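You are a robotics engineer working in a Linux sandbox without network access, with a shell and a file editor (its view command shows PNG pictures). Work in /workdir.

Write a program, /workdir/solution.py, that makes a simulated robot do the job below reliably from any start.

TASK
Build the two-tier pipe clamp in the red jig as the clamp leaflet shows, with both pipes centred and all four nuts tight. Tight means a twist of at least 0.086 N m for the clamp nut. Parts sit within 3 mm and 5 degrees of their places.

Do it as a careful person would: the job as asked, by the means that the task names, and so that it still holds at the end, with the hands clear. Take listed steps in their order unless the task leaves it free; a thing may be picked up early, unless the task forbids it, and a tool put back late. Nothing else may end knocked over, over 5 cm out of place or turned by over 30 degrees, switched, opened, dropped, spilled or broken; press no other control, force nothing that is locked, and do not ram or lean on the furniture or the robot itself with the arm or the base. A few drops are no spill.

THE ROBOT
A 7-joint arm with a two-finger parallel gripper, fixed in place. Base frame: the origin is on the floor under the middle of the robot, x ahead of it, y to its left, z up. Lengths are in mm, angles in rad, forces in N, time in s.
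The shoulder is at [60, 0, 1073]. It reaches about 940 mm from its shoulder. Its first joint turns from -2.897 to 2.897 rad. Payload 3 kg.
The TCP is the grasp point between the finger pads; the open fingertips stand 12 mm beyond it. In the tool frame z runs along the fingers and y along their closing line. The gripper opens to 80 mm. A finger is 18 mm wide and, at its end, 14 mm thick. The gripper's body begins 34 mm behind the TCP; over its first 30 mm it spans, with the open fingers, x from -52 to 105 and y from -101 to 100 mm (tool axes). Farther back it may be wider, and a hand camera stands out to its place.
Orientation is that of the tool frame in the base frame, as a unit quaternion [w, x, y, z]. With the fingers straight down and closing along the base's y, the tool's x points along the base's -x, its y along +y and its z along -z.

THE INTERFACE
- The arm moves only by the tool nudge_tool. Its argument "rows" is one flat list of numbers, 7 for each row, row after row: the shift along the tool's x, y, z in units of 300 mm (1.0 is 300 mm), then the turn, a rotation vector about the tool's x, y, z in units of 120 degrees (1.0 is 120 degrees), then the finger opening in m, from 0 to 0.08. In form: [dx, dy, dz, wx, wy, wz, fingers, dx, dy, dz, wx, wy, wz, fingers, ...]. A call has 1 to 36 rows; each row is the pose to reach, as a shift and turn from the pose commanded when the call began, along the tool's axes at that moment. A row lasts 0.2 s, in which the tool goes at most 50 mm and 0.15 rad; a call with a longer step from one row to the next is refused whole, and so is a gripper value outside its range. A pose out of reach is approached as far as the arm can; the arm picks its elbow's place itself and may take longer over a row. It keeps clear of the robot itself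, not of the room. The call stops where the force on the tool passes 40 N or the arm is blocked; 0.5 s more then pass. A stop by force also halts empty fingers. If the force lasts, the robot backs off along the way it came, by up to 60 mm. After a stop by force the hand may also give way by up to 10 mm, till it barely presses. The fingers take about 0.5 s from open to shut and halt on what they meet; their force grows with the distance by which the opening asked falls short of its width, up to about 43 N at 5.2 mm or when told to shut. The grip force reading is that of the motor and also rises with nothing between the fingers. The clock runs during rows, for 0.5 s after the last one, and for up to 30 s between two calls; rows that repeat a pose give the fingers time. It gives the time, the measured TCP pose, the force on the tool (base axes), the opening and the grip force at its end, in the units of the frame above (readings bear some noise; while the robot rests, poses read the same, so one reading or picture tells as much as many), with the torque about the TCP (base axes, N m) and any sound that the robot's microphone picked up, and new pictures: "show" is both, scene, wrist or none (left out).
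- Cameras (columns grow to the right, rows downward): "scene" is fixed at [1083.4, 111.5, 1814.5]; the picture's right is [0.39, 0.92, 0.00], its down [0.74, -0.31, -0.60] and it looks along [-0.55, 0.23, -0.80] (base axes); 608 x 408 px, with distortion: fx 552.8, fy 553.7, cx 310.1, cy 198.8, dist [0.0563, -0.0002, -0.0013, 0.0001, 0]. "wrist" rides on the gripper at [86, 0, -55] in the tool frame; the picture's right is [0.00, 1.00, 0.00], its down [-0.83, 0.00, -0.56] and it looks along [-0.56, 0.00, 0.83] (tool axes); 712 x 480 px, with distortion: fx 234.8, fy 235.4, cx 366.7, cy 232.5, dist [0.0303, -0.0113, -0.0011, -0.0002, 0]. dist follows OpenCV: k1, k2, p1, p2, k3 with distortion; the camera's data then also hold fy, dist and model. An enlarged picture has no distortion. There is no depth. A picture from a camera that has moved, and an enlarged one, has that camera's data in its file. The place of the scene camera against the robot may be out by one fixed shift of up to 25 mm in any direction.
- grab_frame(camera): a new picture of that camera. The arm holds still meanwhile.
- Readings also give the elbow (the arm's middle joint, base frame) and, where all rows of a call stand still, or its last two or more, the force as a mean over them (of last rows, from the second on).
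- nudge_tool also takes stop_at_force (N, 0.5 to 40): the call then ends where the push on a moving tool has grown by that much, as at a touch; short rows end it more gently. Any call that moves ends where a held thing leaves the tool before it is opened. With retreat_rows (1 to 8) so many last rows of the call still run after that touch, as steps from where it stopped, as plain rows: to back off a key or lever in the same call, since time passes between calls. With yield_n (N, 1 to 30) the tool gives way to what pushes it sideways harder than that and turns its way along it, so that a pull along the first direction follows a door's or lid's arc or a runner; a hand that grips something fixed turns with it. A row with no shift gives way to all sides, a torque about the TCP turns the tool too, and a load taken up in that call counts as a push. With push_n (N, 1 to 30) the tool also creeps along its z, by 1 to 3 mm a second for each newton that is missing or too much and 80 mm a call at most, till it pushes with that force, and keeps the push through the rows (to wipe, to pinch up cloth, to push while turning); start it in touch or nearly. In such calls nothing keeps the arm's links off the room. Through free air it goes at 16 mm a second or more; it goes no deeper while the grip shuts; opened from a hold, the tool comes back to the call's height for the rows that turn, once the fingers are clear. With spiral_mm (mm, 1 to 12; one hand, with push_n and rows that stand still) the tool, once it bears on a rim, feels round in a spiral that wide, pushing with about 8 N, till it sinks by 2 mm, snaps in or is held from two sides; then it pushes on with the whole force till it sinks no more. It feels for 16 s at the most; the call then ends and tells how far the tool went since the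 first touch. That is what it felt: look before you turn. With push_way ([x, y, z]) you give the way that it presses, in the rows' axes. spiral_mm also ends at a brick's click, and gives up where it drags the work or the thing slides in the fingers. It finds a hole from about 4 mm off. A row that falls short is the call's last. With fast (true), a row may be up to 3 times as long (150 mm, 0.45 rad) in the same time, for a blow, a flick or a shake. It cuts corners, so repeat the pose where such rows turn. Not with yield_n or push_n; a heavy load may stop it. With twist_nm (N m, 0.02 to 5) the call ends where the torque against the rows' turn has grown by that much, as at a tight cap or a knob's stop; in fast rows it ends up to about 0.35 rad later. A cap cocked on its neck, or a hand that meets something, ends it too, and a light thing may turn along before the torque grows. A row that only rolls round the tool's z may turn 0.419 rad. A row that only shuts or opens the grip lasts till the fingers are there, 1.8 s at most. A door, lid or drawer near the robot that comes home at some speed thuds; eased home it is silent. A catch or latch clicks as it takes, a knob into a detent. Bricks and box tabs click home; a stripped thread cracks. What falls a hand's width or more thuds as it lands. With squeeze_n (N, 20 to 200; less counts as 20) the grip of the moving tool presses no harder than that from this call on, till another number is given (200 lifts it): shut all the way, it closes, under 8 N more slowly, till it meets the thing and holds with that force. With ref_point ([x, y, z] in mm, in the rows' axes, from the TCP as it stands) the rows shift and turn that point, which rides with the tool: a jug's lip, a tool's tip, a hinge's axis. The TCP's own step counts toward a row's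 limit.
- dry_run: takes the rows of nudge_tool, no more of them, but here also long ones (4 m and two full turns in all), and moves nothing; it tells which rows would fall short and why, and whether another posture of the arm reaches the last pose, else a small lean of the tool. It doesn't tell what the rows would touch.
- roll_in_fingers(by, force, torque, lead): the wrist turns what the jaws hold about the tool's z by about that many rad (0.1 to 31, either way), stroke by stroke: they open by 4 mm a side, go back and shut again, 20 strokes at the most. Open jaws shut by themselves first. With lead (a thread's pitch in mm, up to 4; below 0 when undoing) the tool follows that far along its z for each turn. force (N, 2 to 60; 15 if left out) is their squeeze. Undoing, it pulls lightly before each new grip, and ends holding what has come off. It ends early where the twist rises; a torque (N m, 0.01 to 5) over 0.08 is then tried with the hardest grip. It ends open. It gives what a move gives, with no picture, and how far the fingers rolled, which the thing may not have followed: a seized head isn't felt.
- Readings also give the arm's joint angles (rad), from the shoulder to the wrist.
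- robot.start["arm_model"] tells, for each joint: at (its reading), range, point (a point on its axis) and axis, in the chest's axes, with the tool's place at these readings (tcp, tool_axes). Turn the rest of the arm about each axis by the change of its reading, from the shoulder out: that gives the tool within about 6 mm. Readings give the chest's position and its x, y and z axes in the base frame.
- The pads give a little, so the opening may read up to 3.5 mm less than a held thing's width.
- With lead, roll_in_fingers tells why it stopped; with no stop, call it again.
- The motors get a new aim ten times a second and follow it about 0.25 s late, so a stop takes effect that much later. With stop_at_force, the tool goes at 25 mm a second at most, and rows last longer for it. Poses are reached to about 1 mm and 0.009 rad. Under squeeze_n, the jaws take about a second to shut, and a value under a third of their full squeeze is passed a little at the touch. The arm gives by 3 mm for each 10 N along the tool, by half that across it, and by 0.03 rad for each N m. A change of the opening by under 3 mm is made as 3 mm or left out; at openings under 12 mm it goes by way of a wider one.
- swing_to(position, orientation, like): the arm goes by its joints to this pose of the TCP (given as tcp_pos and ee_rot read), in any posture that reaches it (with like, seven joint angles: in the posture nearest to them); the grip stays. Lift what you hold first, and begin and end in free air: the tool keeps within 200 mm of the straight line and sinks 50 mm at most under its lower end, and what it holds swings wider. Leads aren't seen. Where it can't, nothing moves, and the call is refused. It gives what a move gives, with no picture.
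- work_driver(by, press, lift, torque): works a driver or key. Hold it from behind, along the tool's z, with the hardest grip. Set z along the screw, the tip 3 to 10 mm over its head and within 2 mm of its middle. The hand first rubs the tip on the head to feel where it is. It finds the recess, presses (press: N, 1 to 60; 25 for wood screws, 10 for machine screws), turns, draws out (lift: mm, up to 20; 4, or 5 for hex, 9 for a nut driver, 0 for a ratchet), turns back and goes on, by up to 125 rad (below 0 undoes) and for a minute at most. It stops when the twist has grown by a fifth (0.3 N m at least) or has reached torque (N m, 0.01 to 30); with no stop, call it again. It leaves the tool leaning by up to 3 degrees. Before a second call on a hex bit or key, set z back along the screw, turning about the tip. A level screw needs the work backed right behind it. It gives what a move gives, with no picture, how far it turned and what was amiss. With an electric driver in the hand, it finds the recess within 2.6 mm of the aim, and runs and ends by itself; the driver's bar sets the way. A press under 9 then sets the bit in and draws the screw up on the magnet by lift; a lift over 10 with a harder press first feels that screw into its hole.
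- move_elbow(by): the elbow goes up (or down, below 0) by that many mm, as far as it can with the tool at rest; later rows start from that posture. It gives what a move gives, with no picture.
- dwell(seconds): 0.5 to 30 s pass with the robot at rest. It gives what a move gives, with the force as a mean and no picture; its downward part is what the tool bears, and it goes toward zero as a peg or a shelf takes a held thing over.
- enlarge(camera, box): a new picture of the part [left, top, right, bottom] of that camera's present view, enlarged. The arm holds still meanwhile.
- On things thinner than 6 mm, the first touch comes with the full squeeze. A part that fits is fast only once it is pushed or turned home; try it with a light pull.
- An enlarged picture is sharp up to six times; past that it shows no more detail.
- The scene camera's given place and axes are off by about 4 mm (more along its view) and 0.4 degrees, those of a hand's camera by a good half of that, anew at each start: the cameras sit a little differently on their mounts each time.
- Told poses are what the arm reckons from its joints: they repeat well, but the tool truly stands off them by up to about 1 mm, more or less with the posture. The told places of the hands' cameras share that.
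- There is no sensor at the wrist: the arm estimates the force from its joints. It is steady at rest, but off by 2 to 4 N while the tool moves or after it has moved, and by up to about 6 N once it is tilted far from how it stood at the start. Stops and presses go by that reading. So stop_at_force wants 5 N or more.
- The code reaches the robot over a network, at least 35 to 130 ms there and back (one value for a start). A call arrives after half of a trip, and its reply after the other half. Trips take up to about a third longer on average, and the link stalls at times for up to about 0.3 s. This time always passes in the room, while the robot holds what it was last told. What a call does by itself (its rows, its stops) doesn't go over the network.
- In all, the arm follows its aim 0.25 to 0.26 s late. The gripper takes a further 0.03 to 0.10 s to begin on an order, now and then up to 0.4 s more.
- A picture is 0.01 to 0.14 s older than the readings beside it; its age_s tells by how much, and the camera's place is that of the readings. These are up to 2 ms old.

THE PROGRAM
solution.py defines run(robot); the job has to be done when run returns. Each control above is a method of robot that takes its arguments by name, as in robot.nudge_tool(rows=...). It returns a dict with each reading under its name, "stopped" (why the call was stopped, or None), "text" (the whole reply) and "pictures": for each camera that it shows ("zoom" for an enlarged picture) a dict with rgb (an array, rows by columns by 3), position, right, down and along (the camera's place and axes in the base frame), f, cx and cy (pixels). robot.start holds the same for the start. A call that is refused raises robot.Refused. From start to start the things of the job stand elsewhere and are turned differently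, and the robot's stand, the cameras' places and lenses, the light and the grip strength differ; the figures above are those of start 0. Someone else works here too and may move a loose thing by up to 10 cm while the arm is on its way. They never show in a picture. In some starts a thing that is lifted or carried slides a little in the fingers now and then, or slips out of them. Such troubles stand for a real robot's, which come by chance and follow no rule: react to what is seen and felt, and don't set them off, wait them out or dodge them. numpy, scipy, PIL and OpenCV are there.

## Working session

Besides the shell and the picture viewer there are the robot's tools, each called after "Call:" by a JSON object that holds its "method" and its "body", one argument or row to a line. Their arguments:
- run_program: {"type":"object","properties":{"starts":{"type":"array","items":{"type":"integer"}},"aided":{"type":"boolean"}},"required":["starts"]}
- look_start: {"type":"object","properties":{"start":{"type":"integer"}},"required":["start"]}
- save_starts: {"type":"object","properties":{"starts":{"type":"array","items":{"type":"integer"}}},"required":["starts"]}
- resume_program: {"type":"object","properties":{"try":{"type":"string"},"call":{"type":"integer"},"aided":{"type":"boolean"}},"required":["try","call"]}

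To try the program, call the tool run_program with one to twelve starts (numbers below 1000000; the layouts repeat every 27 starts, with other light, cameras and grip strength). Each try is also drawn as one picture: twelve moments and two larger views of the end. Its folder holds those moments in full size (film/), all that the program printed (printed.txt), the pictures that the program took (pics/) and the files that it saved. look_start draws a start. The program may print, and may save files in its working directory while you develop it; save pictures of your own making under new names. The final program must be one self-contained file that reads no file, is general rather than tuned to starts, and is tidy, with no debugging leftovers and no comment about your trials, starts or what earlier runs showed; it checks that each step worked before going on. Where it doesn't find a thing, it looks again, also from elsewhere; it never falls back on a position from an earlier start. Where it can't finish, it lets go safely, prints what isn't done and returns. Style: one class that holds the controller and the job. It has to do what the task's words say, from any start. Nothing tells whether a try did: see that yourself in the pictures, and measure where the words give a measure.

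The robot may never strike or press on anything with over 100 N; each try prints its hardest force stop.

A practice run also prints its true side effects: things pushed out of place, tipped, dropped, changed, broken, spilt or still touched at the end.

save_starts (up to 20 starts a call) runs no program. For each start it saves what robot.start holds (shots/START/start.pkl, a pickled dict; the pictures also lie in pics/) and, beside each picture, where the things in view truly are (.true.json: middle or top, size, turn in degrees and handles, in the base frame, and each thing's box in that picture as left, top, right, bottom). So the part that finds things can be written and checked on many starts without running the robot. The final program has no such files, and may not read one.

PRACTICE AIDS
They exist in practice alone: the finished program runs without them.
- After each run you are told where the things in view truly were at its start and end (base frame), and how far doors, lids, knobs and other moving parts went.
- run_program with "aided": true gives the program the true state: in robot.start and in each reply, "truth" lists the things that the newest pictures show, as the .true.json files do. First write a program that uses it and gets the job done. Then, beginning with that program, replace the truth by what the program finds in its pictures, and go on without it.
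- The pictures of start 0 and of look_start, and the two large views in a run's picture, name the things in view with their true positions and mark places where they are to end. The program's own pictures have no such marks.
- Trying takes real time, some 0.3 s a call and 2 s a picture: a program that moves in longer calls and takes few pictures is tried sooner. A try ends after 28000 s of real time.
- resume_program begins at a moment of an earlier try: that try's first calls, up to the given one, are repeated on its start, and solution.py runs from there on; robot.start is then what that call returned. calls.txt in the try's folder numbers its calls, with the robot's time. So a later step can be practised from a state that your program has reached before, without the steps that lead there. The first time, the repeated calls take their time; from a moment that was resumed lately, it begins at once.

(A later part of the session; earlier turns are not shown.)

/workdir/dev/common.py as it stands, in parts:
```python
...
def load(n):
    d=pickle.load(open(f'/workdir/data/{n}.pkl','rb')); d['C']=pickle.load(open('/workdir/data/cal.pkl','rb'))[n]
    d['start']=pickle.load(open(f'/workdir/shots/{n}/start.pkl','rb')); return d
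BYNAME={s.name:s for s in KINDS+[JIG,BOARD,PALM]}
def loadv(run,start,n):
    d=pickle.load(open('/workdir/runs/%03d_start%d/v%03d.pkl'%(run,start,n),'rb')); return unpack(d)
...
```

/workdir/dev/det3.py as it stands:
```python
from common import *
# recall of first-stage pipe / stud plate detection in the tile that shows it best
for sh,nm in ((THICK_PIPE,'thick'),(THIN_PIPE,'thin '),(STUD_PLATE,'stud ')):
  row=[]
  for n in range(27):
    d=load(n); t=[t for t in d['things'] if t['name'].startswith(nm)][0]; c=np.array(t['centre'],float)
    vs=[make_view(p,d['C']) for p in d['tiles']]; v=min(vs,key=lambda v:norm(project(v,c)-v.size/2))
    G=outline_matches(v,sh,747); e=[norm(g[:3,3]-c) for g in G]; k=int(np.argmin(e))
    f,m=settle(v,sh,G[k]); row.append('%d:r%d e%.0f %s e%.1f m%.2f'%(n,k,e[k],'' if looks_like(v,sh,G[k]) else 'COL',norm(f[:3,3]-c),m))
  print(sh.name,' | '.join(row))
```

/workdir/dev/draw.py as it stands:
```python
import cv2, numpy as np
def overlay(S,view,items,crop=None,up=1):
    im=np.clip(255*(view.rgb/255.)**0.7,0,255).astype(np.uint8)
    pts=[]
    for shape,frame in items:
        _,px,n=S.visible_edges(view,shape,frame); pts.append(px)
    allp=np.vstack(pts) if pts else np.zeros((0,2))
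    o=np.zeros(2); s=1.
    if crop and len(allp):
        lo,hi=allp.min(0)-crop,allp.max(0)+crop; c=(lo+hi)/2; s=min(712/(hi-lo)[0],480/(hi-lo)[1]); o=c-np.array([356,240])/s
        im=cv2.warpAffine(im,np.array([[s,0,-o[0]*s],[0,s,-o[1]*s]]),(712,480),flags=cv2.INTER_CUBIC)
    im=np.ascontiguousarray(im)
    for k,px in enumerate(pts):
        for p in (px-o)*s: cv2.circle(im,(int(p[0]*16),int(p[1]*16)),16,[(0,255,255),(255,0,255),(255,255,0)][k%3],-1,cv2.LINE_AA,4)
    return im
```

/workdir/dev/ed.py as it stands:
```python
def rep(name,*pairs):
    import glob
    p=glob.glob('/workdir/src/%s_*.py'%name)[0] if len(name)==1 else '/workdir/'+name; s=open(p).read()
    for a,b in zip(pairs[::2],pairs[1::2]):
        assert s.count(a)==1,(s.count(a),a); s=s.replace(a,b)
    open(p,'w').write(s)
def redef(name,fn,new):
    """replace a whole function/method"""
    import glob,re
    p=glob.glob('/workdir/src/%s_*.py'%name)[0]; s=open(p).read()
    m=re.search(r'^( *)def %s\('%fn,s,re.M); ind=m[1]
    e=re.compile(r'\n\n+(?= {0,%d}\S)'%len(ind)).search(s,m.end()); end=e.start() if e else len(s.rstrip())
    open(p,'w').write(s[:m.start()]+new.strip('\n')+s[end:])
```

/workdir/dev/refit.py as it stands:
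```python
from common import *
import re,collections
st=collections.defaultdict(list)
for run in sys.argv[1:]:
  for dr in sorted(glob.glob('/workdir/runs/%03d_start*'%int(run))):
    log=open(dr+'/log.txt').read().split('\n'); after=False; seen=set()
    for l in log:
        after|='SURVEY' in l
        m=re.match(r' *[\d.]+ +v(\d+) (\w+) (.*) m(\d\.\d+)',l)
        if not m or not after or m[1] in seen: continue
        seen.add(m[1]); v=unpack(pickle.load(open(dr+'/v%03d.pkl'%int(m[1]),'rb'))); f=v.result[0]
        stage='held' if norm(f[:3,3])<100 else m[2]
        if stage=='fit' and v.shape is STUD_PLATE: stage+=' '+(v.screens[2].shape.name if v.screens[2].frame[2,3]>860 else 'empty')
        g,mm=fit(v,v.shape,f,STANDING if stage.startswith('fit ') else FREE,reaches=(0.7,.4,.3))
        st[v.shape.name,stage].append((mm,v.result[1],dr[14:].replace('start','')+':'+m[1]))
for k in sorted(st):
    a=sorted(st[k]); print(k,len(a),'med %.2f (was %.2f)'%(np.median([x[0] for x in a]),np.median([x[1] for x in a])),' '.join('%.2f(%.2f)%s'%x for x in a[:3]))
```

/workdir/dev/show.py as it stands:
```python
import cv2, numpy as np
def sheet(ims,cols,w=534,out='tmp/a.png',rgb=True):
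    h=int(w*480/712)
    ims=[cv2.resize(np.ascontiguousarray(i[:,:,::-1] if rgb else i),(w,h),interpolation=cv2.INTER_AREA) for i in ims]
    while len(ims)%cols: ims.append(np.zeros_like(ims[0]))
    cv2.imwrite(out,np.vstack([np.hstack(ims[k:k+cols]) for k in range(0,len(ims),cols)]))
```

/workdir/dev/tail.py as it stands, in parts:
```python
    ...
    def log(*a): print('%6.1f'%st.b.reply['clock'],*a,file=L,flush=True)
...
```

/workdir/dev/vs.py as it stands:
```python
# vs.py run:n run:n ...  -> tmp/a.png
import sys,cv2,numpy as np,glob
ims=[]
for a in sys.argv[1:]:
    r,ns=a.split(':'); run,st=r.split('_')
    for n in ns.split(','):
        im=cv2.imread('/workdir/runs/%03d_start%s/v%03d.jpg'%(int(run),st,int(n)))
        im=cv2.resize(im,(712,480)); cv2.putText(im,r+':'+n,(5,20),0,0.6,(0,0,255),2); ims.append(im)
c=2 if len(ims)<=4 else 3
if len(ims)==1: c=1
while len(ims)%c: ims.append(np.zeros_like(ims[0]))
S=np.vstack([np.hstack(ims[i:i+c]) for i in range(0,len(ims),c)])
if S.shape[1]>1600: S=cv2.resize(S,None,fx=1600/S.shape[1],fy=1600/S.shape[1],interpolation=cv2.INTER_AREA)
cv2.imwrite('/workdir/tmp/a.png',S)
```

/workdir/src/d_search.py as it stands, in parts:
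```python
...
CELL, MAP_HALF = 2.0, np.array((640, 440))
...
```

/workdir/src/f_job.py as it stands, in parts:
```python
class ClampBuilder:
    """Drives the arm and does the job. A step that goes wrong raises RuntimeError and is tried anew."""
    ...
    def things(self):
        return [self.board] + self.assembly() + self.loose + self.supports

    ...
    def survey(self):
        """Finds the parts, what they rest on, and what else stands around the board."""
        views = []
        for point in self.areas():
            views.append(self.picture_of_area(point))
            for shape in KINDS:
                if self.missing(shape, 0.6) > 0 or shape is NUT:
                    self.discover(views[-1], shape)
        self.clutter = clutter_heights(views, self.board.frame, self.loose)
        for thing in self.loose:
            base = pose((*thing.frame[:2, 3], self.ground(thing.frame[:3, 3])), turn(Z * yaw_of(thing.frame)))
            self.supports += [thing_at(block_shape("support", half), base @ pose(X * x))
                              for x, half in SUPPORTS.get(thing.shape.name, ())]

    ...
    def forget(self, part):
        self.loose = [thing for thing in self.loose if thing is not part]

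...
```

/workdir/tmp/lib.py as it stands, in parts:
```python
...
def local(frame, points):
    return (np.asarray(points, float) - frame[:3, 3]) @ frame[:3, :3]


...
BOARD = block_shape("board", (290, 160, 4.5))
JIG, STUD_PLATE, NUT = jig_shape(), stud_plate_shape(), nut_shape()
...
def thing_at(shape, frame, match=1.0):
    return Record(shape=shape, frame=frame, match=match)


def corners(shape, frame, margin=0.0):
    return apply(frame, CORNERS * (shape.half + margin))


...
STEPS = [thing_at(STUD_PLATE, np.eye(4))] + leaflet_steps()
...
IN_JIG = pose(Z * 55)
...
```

Call:
{"method": "run_program", "body": {
  "starts": [0,2,3,8,12,13,15,4]
}}

```text
start 0: the program ran to its end; ended at 657 s after 474 calls; force stops 2, the hardest at 42 N; side effects: none; picture: runs/017_start0/film.png
truly, at the start (base frame, mm): red clamp jig middle [347.0, 474.0, 760.0], turned 3.0 degrees; stud plate middle [342.0, 584.0, 807.0], turned 3.0 degrees; green half shell middle [218.0, 357.0, 759.0], turned 3.0 degrees; thick steel pipe middle [353.0, 359.0, 761.0], turned -88.0 degrees; green half shell middle [213.0, 462.0, 759.0], turned 3.0 degrees; gold spacer plate middle [488.0, 371.0, 759.0], turned 3.0 degrees; gold spacer plate middle [548.0, 374.0, 759.0], turned 3.0 degrees; black half shell middle [98.0, 449.0, 757.0], turned 104.0 degrees; black half shell middle [6.0, 419.0, 748.0], turned -13.0 degrees; thin steel pipe middle [532.0, 593.0, 758.0], turned 93.0 degrees; black half shell middle [207.0, 567.0, 757.0], turned 3.0 degrees; black half shell middle [148.0, 564.0, 757.0], turned 3.0 degrees; silver cover plate middle [483.0, 471.0, 760.0], turned 3.0 degrees; silver cover plate middle [543.0, 474.0, 760.0], turned 3.0 degrees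; clamp nut middle [643.0, 550.0, 748.0], turned -12.0 degrees; clamp nut middle [590.0, 652.0, 749.0], turned -106.0 degrees
truly, at the end (base frame, mm): red clamp jig middle [347.0, 474.0, 760.0], turned 3.0 degrees; stud plate middle [347.0, 474.0, 815.0], turned 2.0 degrees; green half shell middle [398.0, 476.0, 782.0], turned 2.0 degrees; green half shell middle [297.0, 472.0, 782.0], turned 2.0 degrees; thick steel pipe middle [348.0, 474.0, 792.0], turned -89.0 degrees; green half shell middle [298.0, 472.0, 802.0], turned 2.0 degrees; green half shell middle [397.0, 476.0, 802.0], turned 2.0 degrees; gold spacer plate middle [298.0, 471.0, 814.0], turned 3.0 degrees; black half shell middle [398.0, 477.0, 824.0], turned 3.0 degrees; black half shell middle [298.0, 472.0, 824.0], turned 3.0 degrees; thin steel pipe middle [347.0, 474.0, 832.0], turned 93.0 degrees; black half shell middle [397.0, 477.0, 840.0], turned 2.0 degrees; black half shell middle [298.0, 472.0, 840.0], turned 3.0 degrees; silver cover plate middle [397.0, 477.0, 851.0], turned 3.0 degrees; silver cover plate middle [297.0, 472.0, 851.0], turned 2.0 degrees; clamp nut middle [643.0, 550.0, 748.0], turned -11.0 degrees
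aborted
built 16 real 1952 ['3:the thick pipe does not sit in its place', '16:the nut was no longer where it had been seen', '16:stopped in row 16: the force on the tool passed its limit at 42 N (the', '16:stopped in row 17: the force on the tool passed its limit at 40 N (the', '16:the nut was no longer where it had been seen', '16:the nut was no longer where it had been seen', '16:the nut was no longer where it had been seen']

start 2: the program ran to its end; ended at 339 s after 277 calls; force stops 0; side effects: none; picture: runs/017_start2/film.png
truly, at the start (base frame, mm): red clamp jig middle [376.0, 487.0, 760.0], turned -1.0 degrees; stud plate middle [378.0, 597.0, 807.0], turned -1.0 degrees; green half shell middle [240.0, 379.0, 759.0], turned -1.0 degrees; green half shell middle [180.0, 380.0, 759.0], turned -1.0 degrees; thick steel pipe middle [375.0, 372.0, 761.0], turned -91.0 degrees; green half shell middle [120.0, 381.0, 759.0], turned -1.0 degrees; green half shell middle [241.0, 484.0, 759.0], turned -1.0 degrees; gold spacer plate middle [510.0, 375.0, 759.0], turned -1.0 degrees; gold spacer plate middle [570.0, 375.0, 759.0], turned -1.0 degrees; black half shell middle [181.0, 485.0, 757.0], turned -1.0 degrees; black half shell middle [123.0, 546.0, 757.0], turned -155.0 degrees; thin steel pipe middle [568.0, 595.0, 758.0], turned 89.0 degrees; black half shell middle [243.0, 589.0, 757.0], turned -1.0 degrees; black half shell middle [183.0, 590.0, 757.0], turned -1.0 degrees; silver cover plate middle [511.0, 475.0, 760.0], turned -1.0 degrees; silver cover plate middle [571.0, 475.0, 760.0], turned -1.0 degrees
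truly, at the end (base frame, mm): red clamp jig middle [376.0, 487.0, 760.0], turned -1.0 degrees; stud plate middle [377.0, 488.0, 815.0], turned -1.0 degrees; green half shell middle [326.0, 488.0, 782.0], turned -2.0 degrees; green half shell middle [426.0, 487.0, 782.0], turned 0.0 degrees; thick steel pipe middle [8.0, 477.0, 753.0], turned 178.0 degrees; green half shell middle [120.0, 381.0, 759.0], turned -1.0 degrees; green half shell middle [241.0, 484.0, 759.0], turned -1.0 degrees; gold spacer plate middle [510.0, 375.0, 759.0], turned -1.0 degrees; gold spacer plate middle [570.0, 375.0, 759.0], turned -1.0 degrees; black half shell middle [181.0, 485.0, 757.0], turned -1.0 degrees; black half shell middle [123.0, 546.0, 757.0], turned -155.0 degrees; thin steel pipe middle [568.0, 595.0, 758.0], turned 89.0 degrees; black half shell middle [243.0, 589.0, 757.0], turned -1.0 degrees; black half shell middle [183.0, 590.0, 757.0], turned -1.0 degrees; silver cover plate middle [511.0, 475.0, 760.0], turned -1.0 degrees; silver cover plate middle [571.0, 475.0, 760.0], turned -1.0 degrees
aborted
built 3 real 522 ['3:the thick pipe could not be fitted as it was held', '3:a thick pipe is not to be found', '3:the fingers missed the thick pipe', '3:the fingers missed the thick pipe', '3:the fingers missed the thick pipe', '3:the fingers missed the thick pipe', '3:the fingers missed the thick pipe']

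start 3: the program ran to its end; ended at 361 s after 297 calls; force stops 0; side effects: none; picture: runs/017_start3/film.png
truly, at the start (base frame, mm): red clamp jig middle [250.0, 650.0, 760.0], turned 6.0 degrees; stud plate middle [239.0, 760.0, 807.0], turned 6.0 degrees; green half shell middle [126.0, 537.0, 759.0], turned 6.0 degrees; green half shell middle [-55.0, 759.0, 759.0], turned -116.0 degrees; thick steel pipe middle [261.0, 536.0, 761.0], turned -85.0 degrees; green half shell middle [6.0, 516.0, 759.0], turned 6.0 degrees; green half shell middle [116.0, 632.0, 759.0], turned 6.0 degrees; gold spacer plate middle [395.0, 554.0, 759.0], turned 6.0 degrees; gold spacer plate middle [454.0, 560.0, 759.0], turned 6.0 degrees; black half shell middle [-10.0, 664.0, 757.0], turned 145.0 degrees; black half shell middle [-95.0, 470.0, 748.0], turned 8.0 degrees; thin steel pipe middle [428.0, 778.0, 758.0], turned 96.0 degrees; black half shell middle [106.0, 737.0, 757.0], turned 6.0 degrees; black half shell middle [46.0, 731.0, 757.0], turned 6.0 degrees; silver cover plate middle [385.0, 653.0, 760.0], turned 6.0 degrees; silver cover plate middle [445.0, 659.0, 760.0], turned 6.0 degrees
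truly, at the end (base frame, mm): red clamp jig middle [250.0, 650.0, 760.0], turned 6.0 degrees; stud plate middle [249.0, 650.0, 815.0], turned 6.0 degrees; green half shell middle [299.0, 656.0, 782.0], turned 6.0 degrees; green half shell middle [199.0, 646.0, 782.0], turned -174.0 degrees; thick steel pipe middle [250.0, 651.0, 792.0], turned 95.0 degrees; green half shell middle [199.0, 646.0, 802.0], turned 6.0 degrees; green half shell middle [300.0, 656.0, 802.0], turned 6.0 degrees; gold spacer plate middle [299.0, 656.0, 814.0], turned 6.0 degrees; gold spacer plate middle [199.0, 646.0, 814.0], turned 7.0 degrees; black half shell middle [298.0, 656.0, 824.0], turned 6.0 degrees; black half shell middle [200.0, 645.0, 824.0], turned 6.0 degrees; thin steel pipe middle [428.0, 778.0, 758.0], turned 96.0 degrees; black half shell middle [106.0, 737.0, 757.0], turned 6.0 degrees; black half shell middle [46.0, 731.0, 757.0], turned 6.0 degrees; silver cover plate middle [385.0, 653.0, 760.0], turned 6.0 degrees; silver cover plate middle [445.0, 659.0, 760.0], turned 6.0 degrees
aborted
built 10 real 619 ['2:the green half shell was no longer where it had been seen', '10:the hand cannot get at the thin pipe', '10:the hand cannot get at the thin pipe', '10:the hand cannot get at the thin pipe', '10:the hand cannot get at the thin pipe', '10:the hand cannot get at the thin pipe', '10:the hand cannot get at the thin pipe']

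start 8: the program ran to its end; ended at 1049 s after 559 calls; force stops 0; side effects: none; picture: runs/017_start8/film.png
truly, at the start (base frame, mm): red clamp jig middle [238.0, 542.0, 760.0], turned 176.0 degrees; stud plate middle [212.0, 657.0, 807.0], turned 6.0 degrees; green half shell middle [104.0, 403.0, 759.0], turned -129.0 degrees; green half shell middle [29.0, 399.0, 759.0], turned -176.0 degrees; thick steel pipe middle [237.0, 433.0, 761.0], turned -84.0 degrees; green half shell middle [-17.0, 410.0, 759.0], turned 6.0 degrees; green half shell middle [90.0, 528.0, 759.0], turned 6.0 degrees; gold spacer plate middle [370.0, 453.0, 759.0], turned 6.0 degrees; gold spacer plate middle [430.0, 459.0, 759.0], turned 6.0 degrees; black half shell middle [-73.0, 654.0, 757.0], turned 77.0 degrees; black half shell middle [18.0, 527.0, 757.0], turned 143.0 degrees; thin steel pipe middle [401.0, 678.0, 758.0], turned 96.0 degrees; black half shell middle [79.0, 632.0, 757.0], turned 6.0 degrees; black half shell middle [19.0, 626.0, 757.0], turned 6.0 degrees; silver cover plate middle [359.0, 552.0, 760.0], turned 6.0 degrees; silver cover plate middle [419.0, 559.0, 760.0], turned 6.0 degrees
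truly, at the end (base frame, mm): red clamp jig middle [238.0, 542.0, 760.0], turned 176.0 degrees; stud plate middle [239.0, 542.0, 815.0], turned -4.0 degrees; green half shell middle [189.0, 546.0, 782.0], turned -5.0 degrees; green half shell middle [288.0, 538.0, 782.0], turned 175.0 degrees; thick steel pipe middle [238.0, 542.0, 791.0], turned 85.0 degrees; green half shell middle [289.0, 538.0, 802.0], turned -5.0 degrees; green half shell middle [189.0, 546.0, 802.0], turned -5.0 degrees; gold spacer plate middle [189.0, 546.0, 814.0], turned -5.0 degrees; gold spacer plate middle [289.0, 537.0, 814.0], turned -4.0 degrees; black half shell middle [288.0, 538.0, 824.0], turned -5.0 degrees; black half shell middle [190.0, 546.0, 824.0], turned 175.0 degrees; thin steel pipe middle [239.0, 542.0, 831.0], turned -94.0 degrees; black half shell middle [188.0, 546.0, 840.0], turned -4.0 degrees; black half shell middle [288.0, 538.0, 840.0], turned -5.0 degrees; silver cover plate middle [289.0, 538.0, 851.0], turned -6.0 degrees; silver cover plate middle [190.0, 545.0, 851.0], turned -4.0 degrees
built 19 real 3830 ['13:the silver cover plate could not be fitted as it was held', '16:the nut could not be fitted as it was held', '17:the nut could not be fitted as it was held', '18:the nut could not be fitted as it was held']

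start 12: the program ran to its end; ended at 966 s after 563 calls; force stops 0; side effects: none; picture: runs/017_start12/film.png
truly, at the start (base frame, mm): red clamp jig middle [243.0, 614.0, 760.0], turned -1.0 degrees; stud plate middle [245.0, 724.0, 807.0], turned -1.0 degrees; green half shell middle [72.0, 510.0, 759.0], turned -4.0 degrees; green half shell middle [-133.0, 552.0, 750.0], turned -169.0 degrees; thick steel pipe middle [241.0, 499.0, 761.0], turned -91.0 degrees; green half shell middle [-14.0, 508.0, 759.0], turned -1.0 degrees; green half shell middle [108.0, 611.0, 759.0], turned -1.0 degrees; gold spacer plate middle [376.0, 502.0, 759.0], turned -1.0 degrees; gold spacer plate middle [436.0, 501.0, 759.0], turned -1.0 degrees; black half shell middle [-18.0, 724.0, 757.0], turned -36.0 degrees; black half shell middle [-32.0, 615.0, 757.0], turned 160.0 degrees; thin steel pipe middle [435.0, 721.0, 758.0], turned 89.0 degrees; black half shell middle [110.0, 716.0, 757.0], turned -1.0 degrees; black half shell middle [50.0, 717.0, 757.0], turned -1.0 degrees; silver cover plate middle [378.0, 602.0, 760.0], turned -1.0 degrees; silver cover plate middle [438.0, 601.0, 760.0], turned -1.0 degrees
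truly, at the end (base frame, mm): red clamp jig middle [244.0, 614.0, 760.0], turned -1.0 degrees; stud plate middle [244.0, 614.0, 815.0], turned -1.0 degrees; green half shell middle [194.0, 615.0, 782.0], turned -1.0 degrees; green half shell middle [294.0, 614.0, 782.0], turned 179.0 degrees; thick steel pipe middle [244.0, 614.0, 791.0], turned -91.0 degrees; green half shell middle [295.0, 614.0, 802.0], turned -1.0 degrees; green half shell middle [194.0, 615.0, 802.0], turned 0.0 degrees; gold spacer plate middle [194.0, 615.0, 814.0], turned 0.0 degrees; gold spacer plate middle [294.0, 613.0, 814.0], turned -1.0 degrees; black half shell middle [294.0, 614.0, 824.0], turned 179.0 degrees; black half shell middle [194.0, 615.0, 824.0], turned 179.0 degrees; thin steel pipe middle [245.0, 614.0, 831.0], turned 89.0 degrees; black half shell middle [194.0, 615.0, 840.0], turned 0.0 degrees; black half shell middle [294.0, 614.0, 840.0], turned -1.0 degrees; silver cover plate middle [194.0, 615.0, 851.0], turned 0.0 degrees; silver cover plate middle [295.0, 614.0, 851.0], turned -1.0 degrees
built 19 real 3353 ['3:stopped in row 4: the held thing left the tool; the commanded pose is ', '3:stopped in row 4: the held thing left the tool; the commanded pose is ', '17:the hand met something on its way to the nut', '17:the nut could not be fitted as it was held']

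start 13: the program ran to its end; ended at 331 s after 259 calls; force stops 0; side effects: none; picture: runs/017_start13/film.png
truly, at the start (base frame, mm): red clamp jig middle [416.0, 558.0, 760.0], turned -47.0 degrees; stud plate middle [497.0, 632.0, 807.0], turned -47.0 degrees; green half shell middle [225.0, 570.0, 759.0], turned -94.0 degrees; green half shell middle [93.0, 742.0, 750.0], turned -125.0 degrees; thick steel pipe middle [332.0, 480.0, 761.0], turned -138.0 degrees; green half shell middle [162.0, 670.0, 759.0], turned -47.0 degrees; green half shell middle [321.0, 653.0, 759.0], turned -47.0 degrees; gold spacer plate middle [427.0, 384.0, 759.0], turned -47.0 degrees; gold spacer plate middle [468.0, 340.0, 759.0], turned -47.0 degrees; black half shell middle [187.0, 802.0, 748.0], turned 113.0 degrees; black half shell middle [336.0, 837.0, 757.0], turned -16.0 degrees; thin steel pipe middle [626.0, 493.0, 758.0], turned 43.0 degrees; black half shell middle [398.0, 725.0, 757.0], turned -47.0 degrees; black half shell middle [357.0, 769.0, 757.0], turned -47.0 degrees; silver cover plate middle [500.0, 452.0, 760.0], turned -47.0 degrees; silver cover plate middle [541.0, 408.0, 760.0], turned -47.0 degrees
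truly, at the end (base frame, mm): red clamp jig middle [416.0, 558.0, 760.0], turned -47.0 degrees; stud plate middle [416.0, 558.0, 815.0], turned -47.0 degrees; green half shell middle [382.0, 596.0, 782.0], turned -47.0 degrees; green half shell middle [450.0, 522.0, 782.0], turned 133.0 degrees; thick steel pipe middle [332.0, 480.0, 761.0], turned -138.0 degrees; green half shell middle [162.0, 670.0, 759.0], turned -47.0 degrees; green half shell middle [321.0, 653.0, 759.0], turned -47.0 degrees; gold spacer plate middle [427.0, 384.0, 759.0], turned -47.0 degrees; gold spacer plate middle [468.0, 340.0, 759.0], turned -47.0 degrees; black half shell middle [187.0, 802.0, 748.0], turned 113.0 degrees; black half shell middle [336.0, 837.0, 757.0], turned -16.0 degrees; thin steel pipe middle [626.0, 493.0, 758.0], turned 43.0 degrees; black half shell middle [398.0, 725.0, 757.0], turned -47.0 degrees; black half shell middle [357.0, 769.0, 757.0], turned -47.0 degrees; silver cover plate middle [500.0, 452.0, 760.0], turned -47.0 degrees; silver cover plate middle [541.0, 408.0, 760.0], turned -47.0 degrees
aborted
built 3 real 484 ['1:stopped in row 4: the held thing left the tool; the commanded pose is ', '3:the thick pipe was no longer where it had been seen', '3:the thick pipe was no longer where it had been seen', '3:the thick pipe was no longer where it had been seen', '3:the thick pipe was no longer where it had been seen', '3:the hand cannot get at the thick pipe', '3:the hand cannot get at the thick pipe']

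start 15: the program ran to its end; ended at 835 s after 509 calls; force stops 0; side effects: none; picture: runs/017_start15/film.png
truly, at the start (base frame, mm): red clamp jig middle [303.0, 559.0, 760.0], turned 4.0 degrees; stud plate middle [296.0, 669.0, 807.0], turned 4.0 degrees; green half shell middle [289.0, 387.0, 756.0], turned 117.0 degrees; green half shell middle [-33.0, 518.0, 750.0], turned -2.0 degrees; thick steel pipe middle [311.0, 445.0, 761.0], turned -87.0 degrees; green half shell middle [56.0, 433.0, 759.0], turned 4.0 degrees; green half shell middle [169.0, 546.0, 759.0], turned 4.0 degrees; gold spacer plate middle [445.0, 458.0, 759.0], turned 4.0 degrees; gold spacer plate middle [505.0, 462.0, 759.0], turned 4.0 degrees; black half shell middle [-31.0, 626.0, 748.0], turned 106.0 degrees; black half shell middle [103.0, 541.0, 757.0], turned 115.0 degrees; thin steel pipe middle [485.0, 682.0, 758.0], turned 94.0 degrees; black half shell middle [162.0, 650.0, 757.0], turned 4.0 degrees; black half shell middle [102.0, 646.0, 757.0], turned 4.0 degrees; silver cover plate middle [438.0, 558.0, 760.0], turned 4.0 degrees; silver cover plate middle [498.0, 562.0, 760.0], turned 4.0 degrees
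truly, at the end (base frame, mm): red clamp jig middle [303.0, 559.0, 760.0], turned 4.0 degrees; stud plate middle [304.0, 559.0, 815.0], turned 4.0 degrees; green half shell middle [354.0, 562.0, 782.0], turned 4.0 degrees; thick steel pipe middle [305.0, 559.0, 791.0], turned -86.0 degrees; green half shell middle [355.0, 562.0, 802.0], turned 4.0 degrees; gold spacer plate middle [354.0, 563.0, 814.0], turned 4.0 degrees; black half shell middle [354.0, 562.0, 824.0], turned 4.0 degrees; thin steel pipe middle [305.0, 558.0, 831.0], turned -86.0 degrees; black half shell middle [354.0, 562.0, 840.0], turned 5.0 degrees; clamp nut middle [656.0, 595.0, 744.0], turned 123.0 degrees; white counting rod middle [744.0, 533.0, 749.0], turned 6.0 degrees; purple counting rod middle [763.0, 655.0, 749.0], turned 7.0 degrees; red counting rod middle [809.0, 598.0, 749.0], turned 0.0 degrees; teal counting rod middle [765.0, 715.0, 749.0], turned 3.0 degrees; green counting rod middle [789.0, 476.0, 749.0], turned 1.0 degrees; clamp parts board middle [303.0, 559.0, 749.0], turned 4.0 degrees
aborted
built 18 real 3112 ['16:the nut could not be fitted as it was held', '18:the hand cannot get at the nut', '18:the hand cannot get at the nut', '18:the hand cannot get at the nut', '18:the hand cannot get at the nut', '18:the hand cannot get at the nut', '18:the hand cannot get at the nut']

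start 4: the program ran to its end; ended at 827 s after 507 calls; force stops 1, the hardest at 40 N; side effects: none; picture: runs/017_start4/film.png
truly, at the start (base frame, mm): red clamp jig middle [203.0, 595.0, 760.0], turned 6.0 degrees; stud plate middle [191.0, 704.0, 807.0], turned 6.0 degrees; green half shell middle [80.0, 471.0, 759.0], turned 6.0 degrees; green half shell middle [20.0, 465.0, 759.0], turned 6.0 degrees; thick steel pipe middle [215.0, 480.0, 761.0], turned -85.0 degrees; green half shell middle [-39.0, 459.0, 759.0], turned 6.0 degrees; green half shell middle [69.0, 575.0, 759.0], turned 6.0 degrees; gold spacer plate middle [348.0, 499.0, 759.0], turned 6.0 degrees; gold spacer plate middle [408.0, 506.0, 759.0], turned 6.0 degrees; black half shell middle [-147.0, 504.0, 748.0], turned -15.0 degrees; black half shell middle [-131.0, 409.0, 748.0], turned -99.0 degrees; thin steel pipe middle [380.0, 724.0, 758.0], turned 96.0 degrees; black half shell middle [58.0, 680.0, 757.0], turned 6.0 degrees; black half shell middle [-2.0, 674.0, 757.0], turned 6.0 degrees; silver cover plate middle [338.0, 599.0, 760.0], turned 6.0 degrees; silver cover plate middle [398.0, 605.0, 760.0], turned 6.0 degrees
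truly, at the end (base frame, mm): red clamp jig middle [203.0, 594.0, 760.0], turned 6.0 degrees; stud plate middle [204.0, 594.0, 815.0], turned 6.0 degrees; green half shell middle [253.0, 599.0, 782.0], turned 6.0 degrees; green half shell middle [154.0, 588.0, 782.0], turned 7.0 degrees; thick steel pipe middle [204.0, 594.0, 792.0], turned 96.0 degrees; green half shell middle [154.0, 588.0, 802.0], turned 7.0 degrees; green half shell middle [253.0, 599.0, 802.0], turned 6.0 degrees; gold spacer plate middle [253.0, 600.0, 814.0], turned 6.0 degrees; gold spacer plate middle [154.0, 588.0, 814.0], turned 6.0 degrees; black half shell middle [253.0, 599.0, 824.0], turned -174.0 degrees; black half shell middle [154.0, 588.0, 824.0], turned -174.0 degrees; thin steel pipe middle [204.0, 593.0, 831.0], turned -84.0 degrees; black half shell middle [253.0, 599.0, 840.0], turned 7.0 degrees; black half shell middle [153.0, 588.0, 840.0], turned 6.0 degrees; silver cover plate middle [253.0, 600.0, 851.0], turned 5.0 degrees; silver cover plate middle [155.0, 588.0, 851.0], turned 6.0 degrees
aborted
built 18 real 2919 ['17:the nut could not be fitted as it was held', '18:the hand cannot get at the nut', '18:the hand cannot get at the nut', '18:the hand cannot get at the nut', '18:the hand cannot get at the nut', '18:the hand cannot get at the nut', '18:the hand cannot get at the nut']
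```

```bash
cd /workdir
cat > dev/lg.sh <<'E'
#!/bin/bash
# lg.sh run start from to [maxlines]
sed -n "/$3/,/$4/p" /workdir/runs/$(printf %03d $1)_start$2/log.txt | grep -v "best_fit.* a0.0 at" | sed -E 's/ +/ /g; s/\[ /[/g; s/; the commanded pose is now the measured one//' | cut -c1-${6:-230} | head -${5:-60}
E
chmod +x dev/lg.sh; dev/lg.sh 17 12 "DONE 15" "DONE 18" 80
```

```text
 439.8 DONE 15 silver cover plate cpu 1.6 real 819
 439.8 grasp nut [284.9 -77.6 9.4] y-1.2 t0.0 grip [0. 0. 10.5] y-30.0 t180.0 w 17 askew 0.00 cost 2.5 wt 0.9 cpu 0.3
 444.6 v131 settle nut m0.90 d [0.2 0.4 -1. ] a0.5 at [523.8 529.9 753. ] y-1.6 t0.0
 444.6 grasp nut [285.1 -77.2 8.4] y-0.7 t0.0 grip [0. 0. 10.5] y-30.0 t180.0 w 17 askew 0.00 cost 2.3 wt 1.0 cpu 0.2
 448.2 felt short 0.0 F [0.0, -0.1, 0.4]
 450.6 taken gap 16.3 q [0.7 0.7 0.2 1.6 -0.1 0.9 -1.7]
 450.6 v132 fit nut m0.77 d [0.3 -0.3 -0.1] a0.2 at [0.3 -0.3 9.9] y-30.0 t179.4
 453.2 v133 fit nut m0.77 d [-0.8 0. 0.4] a0.3 at [-0.5 -0.3 10.3] y-30.1 t179.6
 453.2 v134 fit stud plate m0.61 d [0.4 -0.2 0. ] a0.1 at [242.8 613.7 814.6] y179.4 t0.0
 457.4 call nudge_tool {'stop_at_force': 6.0} -> stopped in row 2: the force on the tool changed by as much as was asked; the commanded pose now lies on the row's line, as far along as the tool got t 458.5 tcp [193.8, 592.2, 876.2
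 458.5 felt short 1.6 F [0.0, 0.5, -3.5]
 458.5 lowered [-0.7 -0.4 7.3] y-119.6 t0.4 fall 0 F [0.0, 0.5, -3.5]
 458.5 call nudge_tool {'twist_nm': 0.15} -> None t 461.1 tcp [192.3, 592.1, 875.8] F [-1.8, 1.0, -3.4] T [0.08, 0.21, 0.02] gap 16.3 q7 1.763
 466.2 call nudge_tool {'twist_nm': 0.15} -> None t 469.1 tcp [193.0, 591.4, 876.0] F [0.8, -0.9, 0.1] T [-0.01, 0.04, 0.13] gap 16.2 q7 1.77
 473.7 call nudge_tool {'twist_nm': 0.15} -> stopped in row 2: the torque grew by the amount asked t 474.7 tcp [193.4, 591.5, 876.1] F [1.2, -1.6, -0.1] T [0.12, 0.09, 0.02] gap 16.2 q7 -1.943
 475.5 call roll_in_fingers {'by': 12, 'lead': 1.5, 'torque': 0.15} -> None t 514.1 tcp [193.2, 591.2, 873.9] F [0.9, -0.9, 0.2] T [0.17, 0.23, 0.03] gap 26.2 q7 0.504
 514.1 call roll_in_fingers {'by': 12, 'lead': 1.5, 'torque': 0.15} -> the twist at the wrist rose to the torque asked for t 566.4 tcp [193.2, 591.6, 871.1] F [1.4, -1.1, 0.1] T [0.13, 0.11, 0.12] gap 26.4 q7 -0.675
 567.2 v135 fit stud plate m0.68 d [0.8 -0.1 0.1] a0.2 at [243.5 613.6 814.7] y179.5 t0.1
 567.2 v136 fit nut m0.59 d [0.1 -0.1 -0.1] a24.1 at [193.4 591.4 858.6] y155.4 t0.1
 567.2 DONE 16 nut cpu 2.5 real 1722
 567.2 grasp nut [288.9 -134.4 10.8] y46.6 t2.8 grip [-0. 0. 8.5] y-90.0 t180.0 w 17 askew 0.00 cost 2.3 wt 0.8 cpu 0.3
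 571.9 v137 settle nut m0.92 d [0.1 0.2 -2. ] a2.8 at [526.9 472.8 753.3] y45.8 t0.0
 571.9 grasp nut [289. -134.2 8.8] y46.7 t0.0 grip [-0. 0. 10.5] y-90.0 t180.0 w 17 askew 0.00 cost 2.1 wt 0.8 cpu 0.3
 576.2 felt short 0.0 F [0.1, -0.3, 1.2]
 578.6 taken gap 16.3 q [0.5 0.6 0.3 1.7 -0.2 0.8 -1.5]
 578.6 v138 fit nut m0.83 d [-0. -0.4 -0.4] a0.4 at [-0.5 -0.4 10.4] y-89.9 t179.4
 581.5 v139 fit nut m0.76 d [0. 0.1 0.4] a0.2 at [-0.5 -0.4 10.8] y-90.1 t179.4
 581.5 v140 fit stud plate m0.48 d [-0.1 0. -0.2] a0.0 at [243.4 613.7 814.5] y179.5 t0.0
 583.1 call nudge_tool {'stop_at_force': 6.0} -> stopped in row 2: the force on the tool changed by as much as was asked; the commanded pose now lies on the row's line, as far along as the tool got t 584.3 tcp [294.7, 635.5, 877.2
 584.3 felt short 3.1 F [0.4, -0.1, 0.1]
 584.3 lowered [-0.4 0.3 7.9] y-59.8 t0.2 fall 0 F [0.4, -0.1, 0.1]
 584.3 call nudge_tool {'twist_nm': 0.15} -> None t 587.4 tcp [293.1, 636.2, 875.9] F [-1.6, 0.4, 0.5] T [-0.05, 0.04, 0.08] gap 16.3 q7 1.665
 592.2 call nudge_tool {'twist_nm': 0.15} -> None t 594.9 tcp [293.6, 636.1, 874.8] F [-2.8, 0.5, 0.8] T [0.14, 0.14, 0.06] gap 16.3 q7 1.667
 599.8 call nudge_tool {'twist_nm': 0.15} -> None t 603.2 tcp [293.7, 636.0, 874.3] F [-0.2, 0.0, 1.0] T [0.16, 0.15, 0.1] gap 16.3 q7 1.669
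 607.9 call nudge_tool {'twist_nm': 0.15} -> stopped in row 3: the torque grew by the amount asked t 609.0 tcp [294.1, 636.0, 873.6] F [0.3, -0.3, 0.9] T [-0.03, 0.02, 0.1] gap 16.3 q7 -1.843
 609.8 call roll_in_fingers {'by': 12, 'lead': 1.5, 'torque': 0.15} -> None t 647.9 tcp [294.2, 635.6, 871.7] F [0.3, 0.1, -0.8] T [-0.05, 0.04, 0.05] gap 26.4 q7 0.585
 647.9 call roll_in_fingers {'by': 12, 'lead': 1.5, 'torque': 0.15} -> the twist at the wrist rose to the torque asked for t 680.2 tcp [294.3, 635.1, 870.9] F [0.1, 0.0, 0.4] T [-0.01, 0.17, 0.24] gap 26.4 q7 -0.309
 681.1 v141 fit stud plate m0.62 d [0.3 0.3 0.4] a0.8 at [243.8 614. 814.9] y178.8 t0.1
 681.1 v142 fit nut m0.69 d [-0. -0.3 -0.5] a3.7 at [294.2 635. 858.4] y-177.5 t0.2
 681.1 DONE 17 nut cpu 2.4 real 2336
 681.1 grasp nut [323.2 92.4 0.3] y29.6 t0.0 grip [0. 0. 10.5] y35.0 t145.6 w 17 askew 0.60 cost 26.7 wt 2.4 cpu 0.5
 689.6 v143 settle nut m0.86 d [0.6 1.5 -0.2] a0.2 at [565.2 700.3 744.7] y28.5 t0.0
 689.6 grasp nut [323.8 93.9 0.1] y29.4 t0.0 grip [0. -0. 10.5] y35.0 t145.6 w 17 askew 0.60 cost 26.2 wt 2.4 cpu 0.5
 693.9 call nudge_tool {'stop_at_force': 8.0} -> stopped in row 3: the force on the tool changed by as much as was asked; the commanded pose now lies on the row's line, as far along as the tool got t 695.1 tcp [559.4, 690.5, 764.0
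 695.1 felt short 11.7 F [-1.5, -2.4, 1.5]
 696.1 SETBACK RuntimeError('the hand met something on its way to the nut')
 697.9 grasp nut [323.8 93.9 0.1] y29.4 t0.0 grip [0. 0. 10.5] y-0.0 t145.6 w 19 askew 0.60 cost 28.9 wt 1.9 cpu 0.5
 701.5 v144 settle nut m0.90 d [-0.3 -0.5 -0.8] a0.0 at [564.9 699.8 743.9] y28.5 t0.0
 701.5 grasp nut [323.5 93.3 -0.7] y29.4 t0.0 grip [0. 0. 10.5] y-0.0 t145.6 w 19 askew 0.60 cost 36.2 wt 1.9 cpu 0.5
 705.7 call nudge_tool {'stop_at_force': 8.0} -> stopped in row 3: the force on the tool changed by as much as was asked; the commanded pose now lies on the row's line, as far along as the tool got t 707.5 tcp [558.9, 696.5, 755.0
 707.5 felt short 1.9 F [-0.9, -0.7, 3.3]
 710.1 taken gap 18.4 q [0.8 1. 0.3 1.1 -0.9 0.6 -2.1]
 710.1 v145 fit nut m0.77 d [0.5 -0.4 0.5] a0.2 at [0.7 -0.4 14.1] y-0.0 t145.6
 710.1 set down [242. -35. 9.5] y30.0 t0.0 cpu 0.0
 713.8 felt short 0.0 F [-0.2, 0.7, 0.9]
 714.8 SETBACK RuntimeError('the nut could not be fitted as it was held')
 716.8 grasp nut [242.1 -35.2 8.5] y30.2 t0.0 grip [0. 0. 10.5] y-30.0 t180.0 w 17 askew 0.00 cost 2.9 wt 1.4 cpu 0.4
 720.6 v146 settle nut m0.82 d [0.7 -1.1 0.4] a0.1 at [482.2 571.5 753.4] y29.2 t0.0
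 720.6 grasp nut [242.8 -36.2 8.9] y30.1 t0.0 grip [0. 0. 10.5] y-30.0 t180.0 w 17 askew 0.00 cost 2.1 wt 1.4 cpu 0.2
 725.7 felt short 0.0 F [0.4, -0.6, 0.7]
 728.2 taken gap 16.3 q [0.6 0.8 0.5 1.5 -0.4 1. -2. ]
 728.2 v147 fit nut m0.69 d [-0.1 -0.5 -0.2] a0.3 at [-0.3 -0.5 10.1] y-29.9 t179.4
 731.0 v148 fit nut m0.74 d [-1. -0.1 0.9] a0.4 at [-1.3 -0.6 10.9] y-30.2 t179.5
 731.0 v149 fit stud plate m0.58 d [0.3 -0.1 -0.3] a0.0 at [244. 613.8 814.6] y178.8 t0.0
 735.2 call nudge_tool {'stop_at_force': 6.0} -> stopped in row 2: the force on the tool changed by as much as was asked; the commanded pose now lies on the row's line, as far along as the tool got t 736.4 tcp [195.0, 637.6, 876.5
 736.4 felt short 0.1 F [0.0, 0.4, 1.1]
 736.4 lowered [1. -0.2 7. ] y-120.4 t0.6 fall 0 F [0.0, 0.4, 1.1]
 736.4 call nudge_tool {'twist_nm': 0.15} -> None t 740.2 tcp [193.7, 638.0, 875.6] F [-3.8, 2.2, -0.1] T [-0.15, 0.27, 0.16] gap 16.3 q7 1.859
 745.3 call nudge_tool {'twist_nm': 0.15} -> None t 749.5 tcp [192.9, 638.2, 874.6] F [-6.1, -1.2, 0.6] T [0.01, -0.02, 0.16] gap 16.3 q7 1.869
 754.6 call nudge_tool {'twist_nm': 0.15} -> None t 758.8 tcp [194.0, 637.9, 873.0] F [-4.8, 2.5, -0.1] T [-0.04, 0.11, 0.03] gap 16.3 q7 1.874
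 764.1 call nudge_tool {'twist_nm': 0.15} -> stopped in row 3: the torque grew by the amount asked t 765.2 tcp [196.2, 637.0, 873.4] F [-1.1, 0.5, 0.5] T [-0.11, 0.07, 0.15] gap 16.3 q7 -1.485
 766.2 call roll_in_fingers {'by': 12, 'lead': 1.5, 'torque': 0.15} -> None t 805.1 tcp [194.6, 638.1, 870.9] F [0.2, 0.2, -0.1] T [-0.04, 0.03, 0.25] gap 26.4 q7 0.845
 805.1 call roll_in_fingers {'by': 12, 'lead': 1.5, 'torque': 0.15} -> the twist at the wrist rose to the torque asked for t 837.3 tcp [193.8, 637.9, 869.6] F [0.0, -0.8, 0.3] T [0.05, 0.05, 0.16] gap 26.6 q7 -1.011
 838.1 v150 fit stud plate m0.71 d [0.1 0.1 0.4] a0.2 at [244.1 613.9 814.9] y179.0 t0.1
 838.1 v150 best_fit stud plate m0.72 d [0. -0. 0.] a0.1 at [244.1 613.9 815. ] y179.0 t0.1
 838.1 v151 fit nut m0.67 d [0.3 -0.1 -0.1] a0.7 at [194.9 637.1 858.9] y178.3 t0.2
 838.1 DONE 18 nut cpu 5.1 real 2827
```

```bash
cd /workdir && for s in 0 4 15 8 12; do echo == $s; grep -E "SURVEY|^ *[0-9.]+     nut" runs/017_start$s/log.txt | sed -E 's/ +/ /g'| cut -c1-120; done; dev/lg.sh 17 0 "DONE 16" "ABORT" 40 170 | grep -v "area v"
```

```text
== 0
 51.6 SURVEY cpu 30.2 {'thick pipe': -1} jig [345.8 476. 759.2] y3.1 t0.0 board [344.8 474.7 743.7] y3.1 t0.0
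 51.6 nut [300.3 61.1 6. ] y52.2 t32.3 m0.74
 51.6 nut [252.6 165.1 7.6] y10.9 t44.2 m0.72
 51.6 nut [290.3 -80.1 10.5] y25.1 t0.0 m0.77
 51.6 nut [ 355.9 -138.9 0.5] y48.5 t0.0 m0.73
== 4
 58.3 SURVEY cpu 33.4 {'thick pipe': -1} jig [201.7 591.9 759.7] y5.7 t0.0 board [198.9 592.3 744.2] y5.9 t0.0
 58.3 nut [254.6 70.3 9.4] y44.3 t0.0 m0.82
 58.3 nut [291.4 33.6 8.8] y43.8 t0.0 m0.77
 58.3 nut [346.3 46.6 -0.5] y19.6 t0.0 m0.69
 58.3 nut [400.2 -3.2 -1.4] y29.6 t0.0 m0.65
== 15
 60.0 SURVEY cpu 34.9 {} jig [302.1 560.1 760.1] y3.8 t0.0 board [302. 560.8 744.6] y3.7 t0.0
 60.0 nut [266.3 67.1 10.2] y-6.9 t0.0 m0.78
 60.0 nut [354. 12.3 0.4] y-1.3 t0.0 m0.66
 60.0 nut [ 327.8 -124.6 -0. ] y-0.6 t8.2 m0.81
 60.0 nut [ 154.2 -193.8 0.4] y78.1 t0.0 m0.71
== 8
 53.9 SURVEY cpu 31.0 {} jig [238.1 542.1 760.6] y175.7 t0.0 board [225.1 547.5 745. ] y6.4 t0.0
 53.9 nut [196.4 153.1 10.1] y46.4 t0.0 m0.71
 53.9 nut [441.3 -3.9 1.1] y17.5 t0.0 m0.78
 53.9 nut [296.8 19. 6. ] y48.9 t34.7 m0.82
 53.9 nut [ 99.4 -196.3 0.8] y22.7 t0.0 m0.69
== 12
 56.1 SURVEY cpu 28.0 {} jig [242.8 613. 760.1] y179.1 t0.0 board [240. 611.4 744.6] y-0.9 t0.0
 56.1 nut [323.2 92.4 0.3] y29.6 t0.0 m0.62
 56.1 nut [ 288.9 -134.4 10.8] y46.6 t2.8 m0.86
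 56.1 nut [284.9 -77.6 9.4] y-1.2 t0.0 m0.74
 56.1 nut [ 381.8 -123.4 0.4] y9.7 t0.0 m0.66
 583.2 DONE 16 nut cpu 2.9 real 1853
 583.2 grasp nut [252.6 165.1 7.6] y10.9 t44.2 grip [0. 0. 10.5] y-103.0 t113.5 w 19 askew 1.16 cost 33.5 wt -0.2 cpu 0.4
 589.3 v139 settle nut m0.38 d [-2. -11.8 5.2] a39.8 at [586.2 641.3 756.5] y52.9 t27.1
 593.9 v141 settle nut m0.35 d [-0.4 2.5 -3.3] a30.6 at [439.8 778.9 746.9] y33.6 t41.7
 593.9 v142 settle nut m0.26 d [-1.7 4.2 -6.5] a34.7 at [478. 748.2 743.7] y6.5 t33.8
 593.9 v143 settle nut m0.58 d [-1.5 5.4 -10. ] a13.3 at [462. 728.1 744.7] y-25.6 t85.4
 593.9 v144 settle nut m0.42 d [1.1 -5.3 8.7] a58.2 at [484.5 718.9 763.4] y95.5 t86.9
 593.9 v145 settle nut m0.68 d [-0.6 3. -6.4] a2.3 at [484.6 713.7 748.3] y98.9 t85.8
 593.9 v146 settle nut m0.63 d [6.1 -21.2 36.1] a60.0 at [482.8 691.3 790.8] y96.5 t86.4
 593.9 SETBACK RuntimeError('the nut was no longer where it had been seen')
 604.1 grasp nut [152.4 231.2 4.6] y95.8 t85.8 grip [0. 0. 10.5] y-109.8 t128.6 w 19 askew 0.90 cost 98.3 wt 1.4 cpu 0.8
 605.7 call nudge_tool {} -> stopped in row 16: the force on the tool passed its limit at 42 N (the readings are from after the stop) t 610.2 tcp [451.9, 713.1, 807.5] F 
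 610.2 SETBACK RuntimeError('stopped in row 16: the force on the tool passed its limit at 42 N (the readings are from after the stop)')
 611.8 grasp nut [152.4 231.2 4.6] y95.8 t85.8 grip [0. 0. 10.5] y-109.8 t128.6 w 19 askew 0.90 cost 105.4 wt 1.4 cpu 0.7
 613.4 call nudge_tool {} -> stopped in row 17: the force on the tool passed its limit at 40 N (the readings are from after the stop) t 617.6 tcp [453.3, 712.3, 802.0] F 
 617.6 SETBACK RuntimeError('stopped in row 17: the force on the tool passed its limit at 40 N (the readings are from after the stop)')
 619.2 grasp nut [152.4 231.2 4.6] y95.8 t85.8 grip [0. 0. 10.5] y-109.8 t128.6 w 19 askew 0.90 cost 113.4 wt 1.4 cpu 0.7
 624.9 v147 settle nut m0.02 d [0.7 -0.7 10.5] a57.8 at [485.2 713. 758.7] y163.0 t90.0
 624.9 SETBACK RuntimeError('the nut was no longer where it had been seen')
 627.0 grasp nut [130.6 246.8 1. ] y-28.7 t85.4 grip [0. -0. 10.5] y-0.0 t117.6 w 19 askew 1.09 cost 102.3 wt 1.5 cpu 0.7
 632.8 v148 settle nut m0.03 d [2.7 0.4 8.6] a175.4 at [464.6 728.5 753.3] y6.2 t90.0
 639.5 v150 settle nut m0.56 d [4.7 16.8 -19.9] a28.4 at [476.1 844. 734.8] y-98.8 t81.0
 639.5 v151 settle nut m0.26 d [-4.4 -7.6 12.6] a28.6 at [476.5 808.6 767.3] y-91.5 t90.0
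 639.5 v152 settle nut m0.30 d [0.1 14. -15.4] a34.4 at [415.6 887.9 739.9] y138.1 t52.4
 639.5 v153 settle nut m0.85 d [2.9 0.3 -5. ] a2.0 at [587.5 654.7 750.4] y76.8 t41.2
 639.5 v154 settle nut m0.34 d [-1.1 -7.2 6.1] a60.2 at [408.4 866.7 761.4] y54.5 t53.7
 639.5 v155 settle nut m0.26 d [1. 4.9 -5.1] a25.9 at [467.1 883.9 750.3] y124.1 t32.9
 639.5 v156 settle nut m0.52 d [-2.8 -3.5 9.2] a29.4 at [477.4 808.9 764.5] y-106.9 t66.4
 639.5 SETBACK RuntimeError('the nut was no longer where it had been seen')
 653.0 grasp nut [252.1 166.8 6.7] y73.7 t41.2 grip [-0. 0. 10.5] y180.0 t116.6 w 19 askew 1.11 cost 37.3 wt -0.2 cpu 0.4
 656.9 v157 settle nut m0.15 d [-0.2 -1.3 -0.8] a11.3 at [587.3 653.5 749.6] y77.2 t52.2
 656.9 SETBACK RuntimeError('the nut was no longer where it had been seen')
 656.9 ABORTED
```

```bash
cd /workdir/dev && cat >> common.py <<'E'
def builder(run,start,built=0):
    d=pickle.load(open('/workdir/runs/%03d_start%d/survey.pkl'%(run,start),'rb'))
    b=ClampBuilder(Record(start=pickle.load(open('/workdir/shots/%d/start.pkl'%(start if start<30 else start%27),'rb'))))
    b.board,b.jig=thing_at(BOARD,d['board']),thing_at(JIG,d['jig']); b.clamp=d['jig']@IN_JIG; b.clutter=d['clutter'].astype(float); b.correction=d['correction']
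    b.loose=[thing_at(BYNAME[n],f,m) for n,f,m in d['loose']]; b.note_supports()
    for s in STEPS[:built]:
        p=[x for x in b.loose if x.shape is s.shape]
        if p and s.shape is not NUT: b.forget(min(p,key=lambda x:-x.frame[2,2]*s.frame[2,2]))
        b.built.append(s)
    return b
def mapimg(b):
    im=cv2.applyColorMap(np.clip(b.clutter*3,0,255).astype(np.uint8),cv2.COLORMAP_JET)[:,:,::-1].copy(); im[b.clutter==0]=200
    for t in b.things():
        p=((local(b.board.frame,corners(t.shape,t.frame))[:,:2]+MAP_HALF)/CELL).astype(np.int32); cv2.polylines(im,[cv2.convexHull(p)],1,(0,0,0))
    cv2.circle(im,tuple(((local(b.board.frame,b.shoulder)[:2]+MAP_HALF)/CELL).astype(int)),400,(255,255,255))
    return im[::-1]
E
python3 - <<'E'
from ed import *
rep('f','''self.board.frame, self.loose)
        for thing in self.loose:''','''self.board.frame, self.loose)
        self.note_supports()

    def note_supports(self):
        for thing in self.loose:''')
E
python3 - <<'E'
from common import *
ims=[mapimg(builder(17,s)) for s in (0,4,15,8,12,3)]
ims+=[load(s)['start']['pictures']['scene']['rgb'] for s in (0,4,15)]
sheet(ims,3,out='../tmp/a.png')
E
```

```text
(no output)
```

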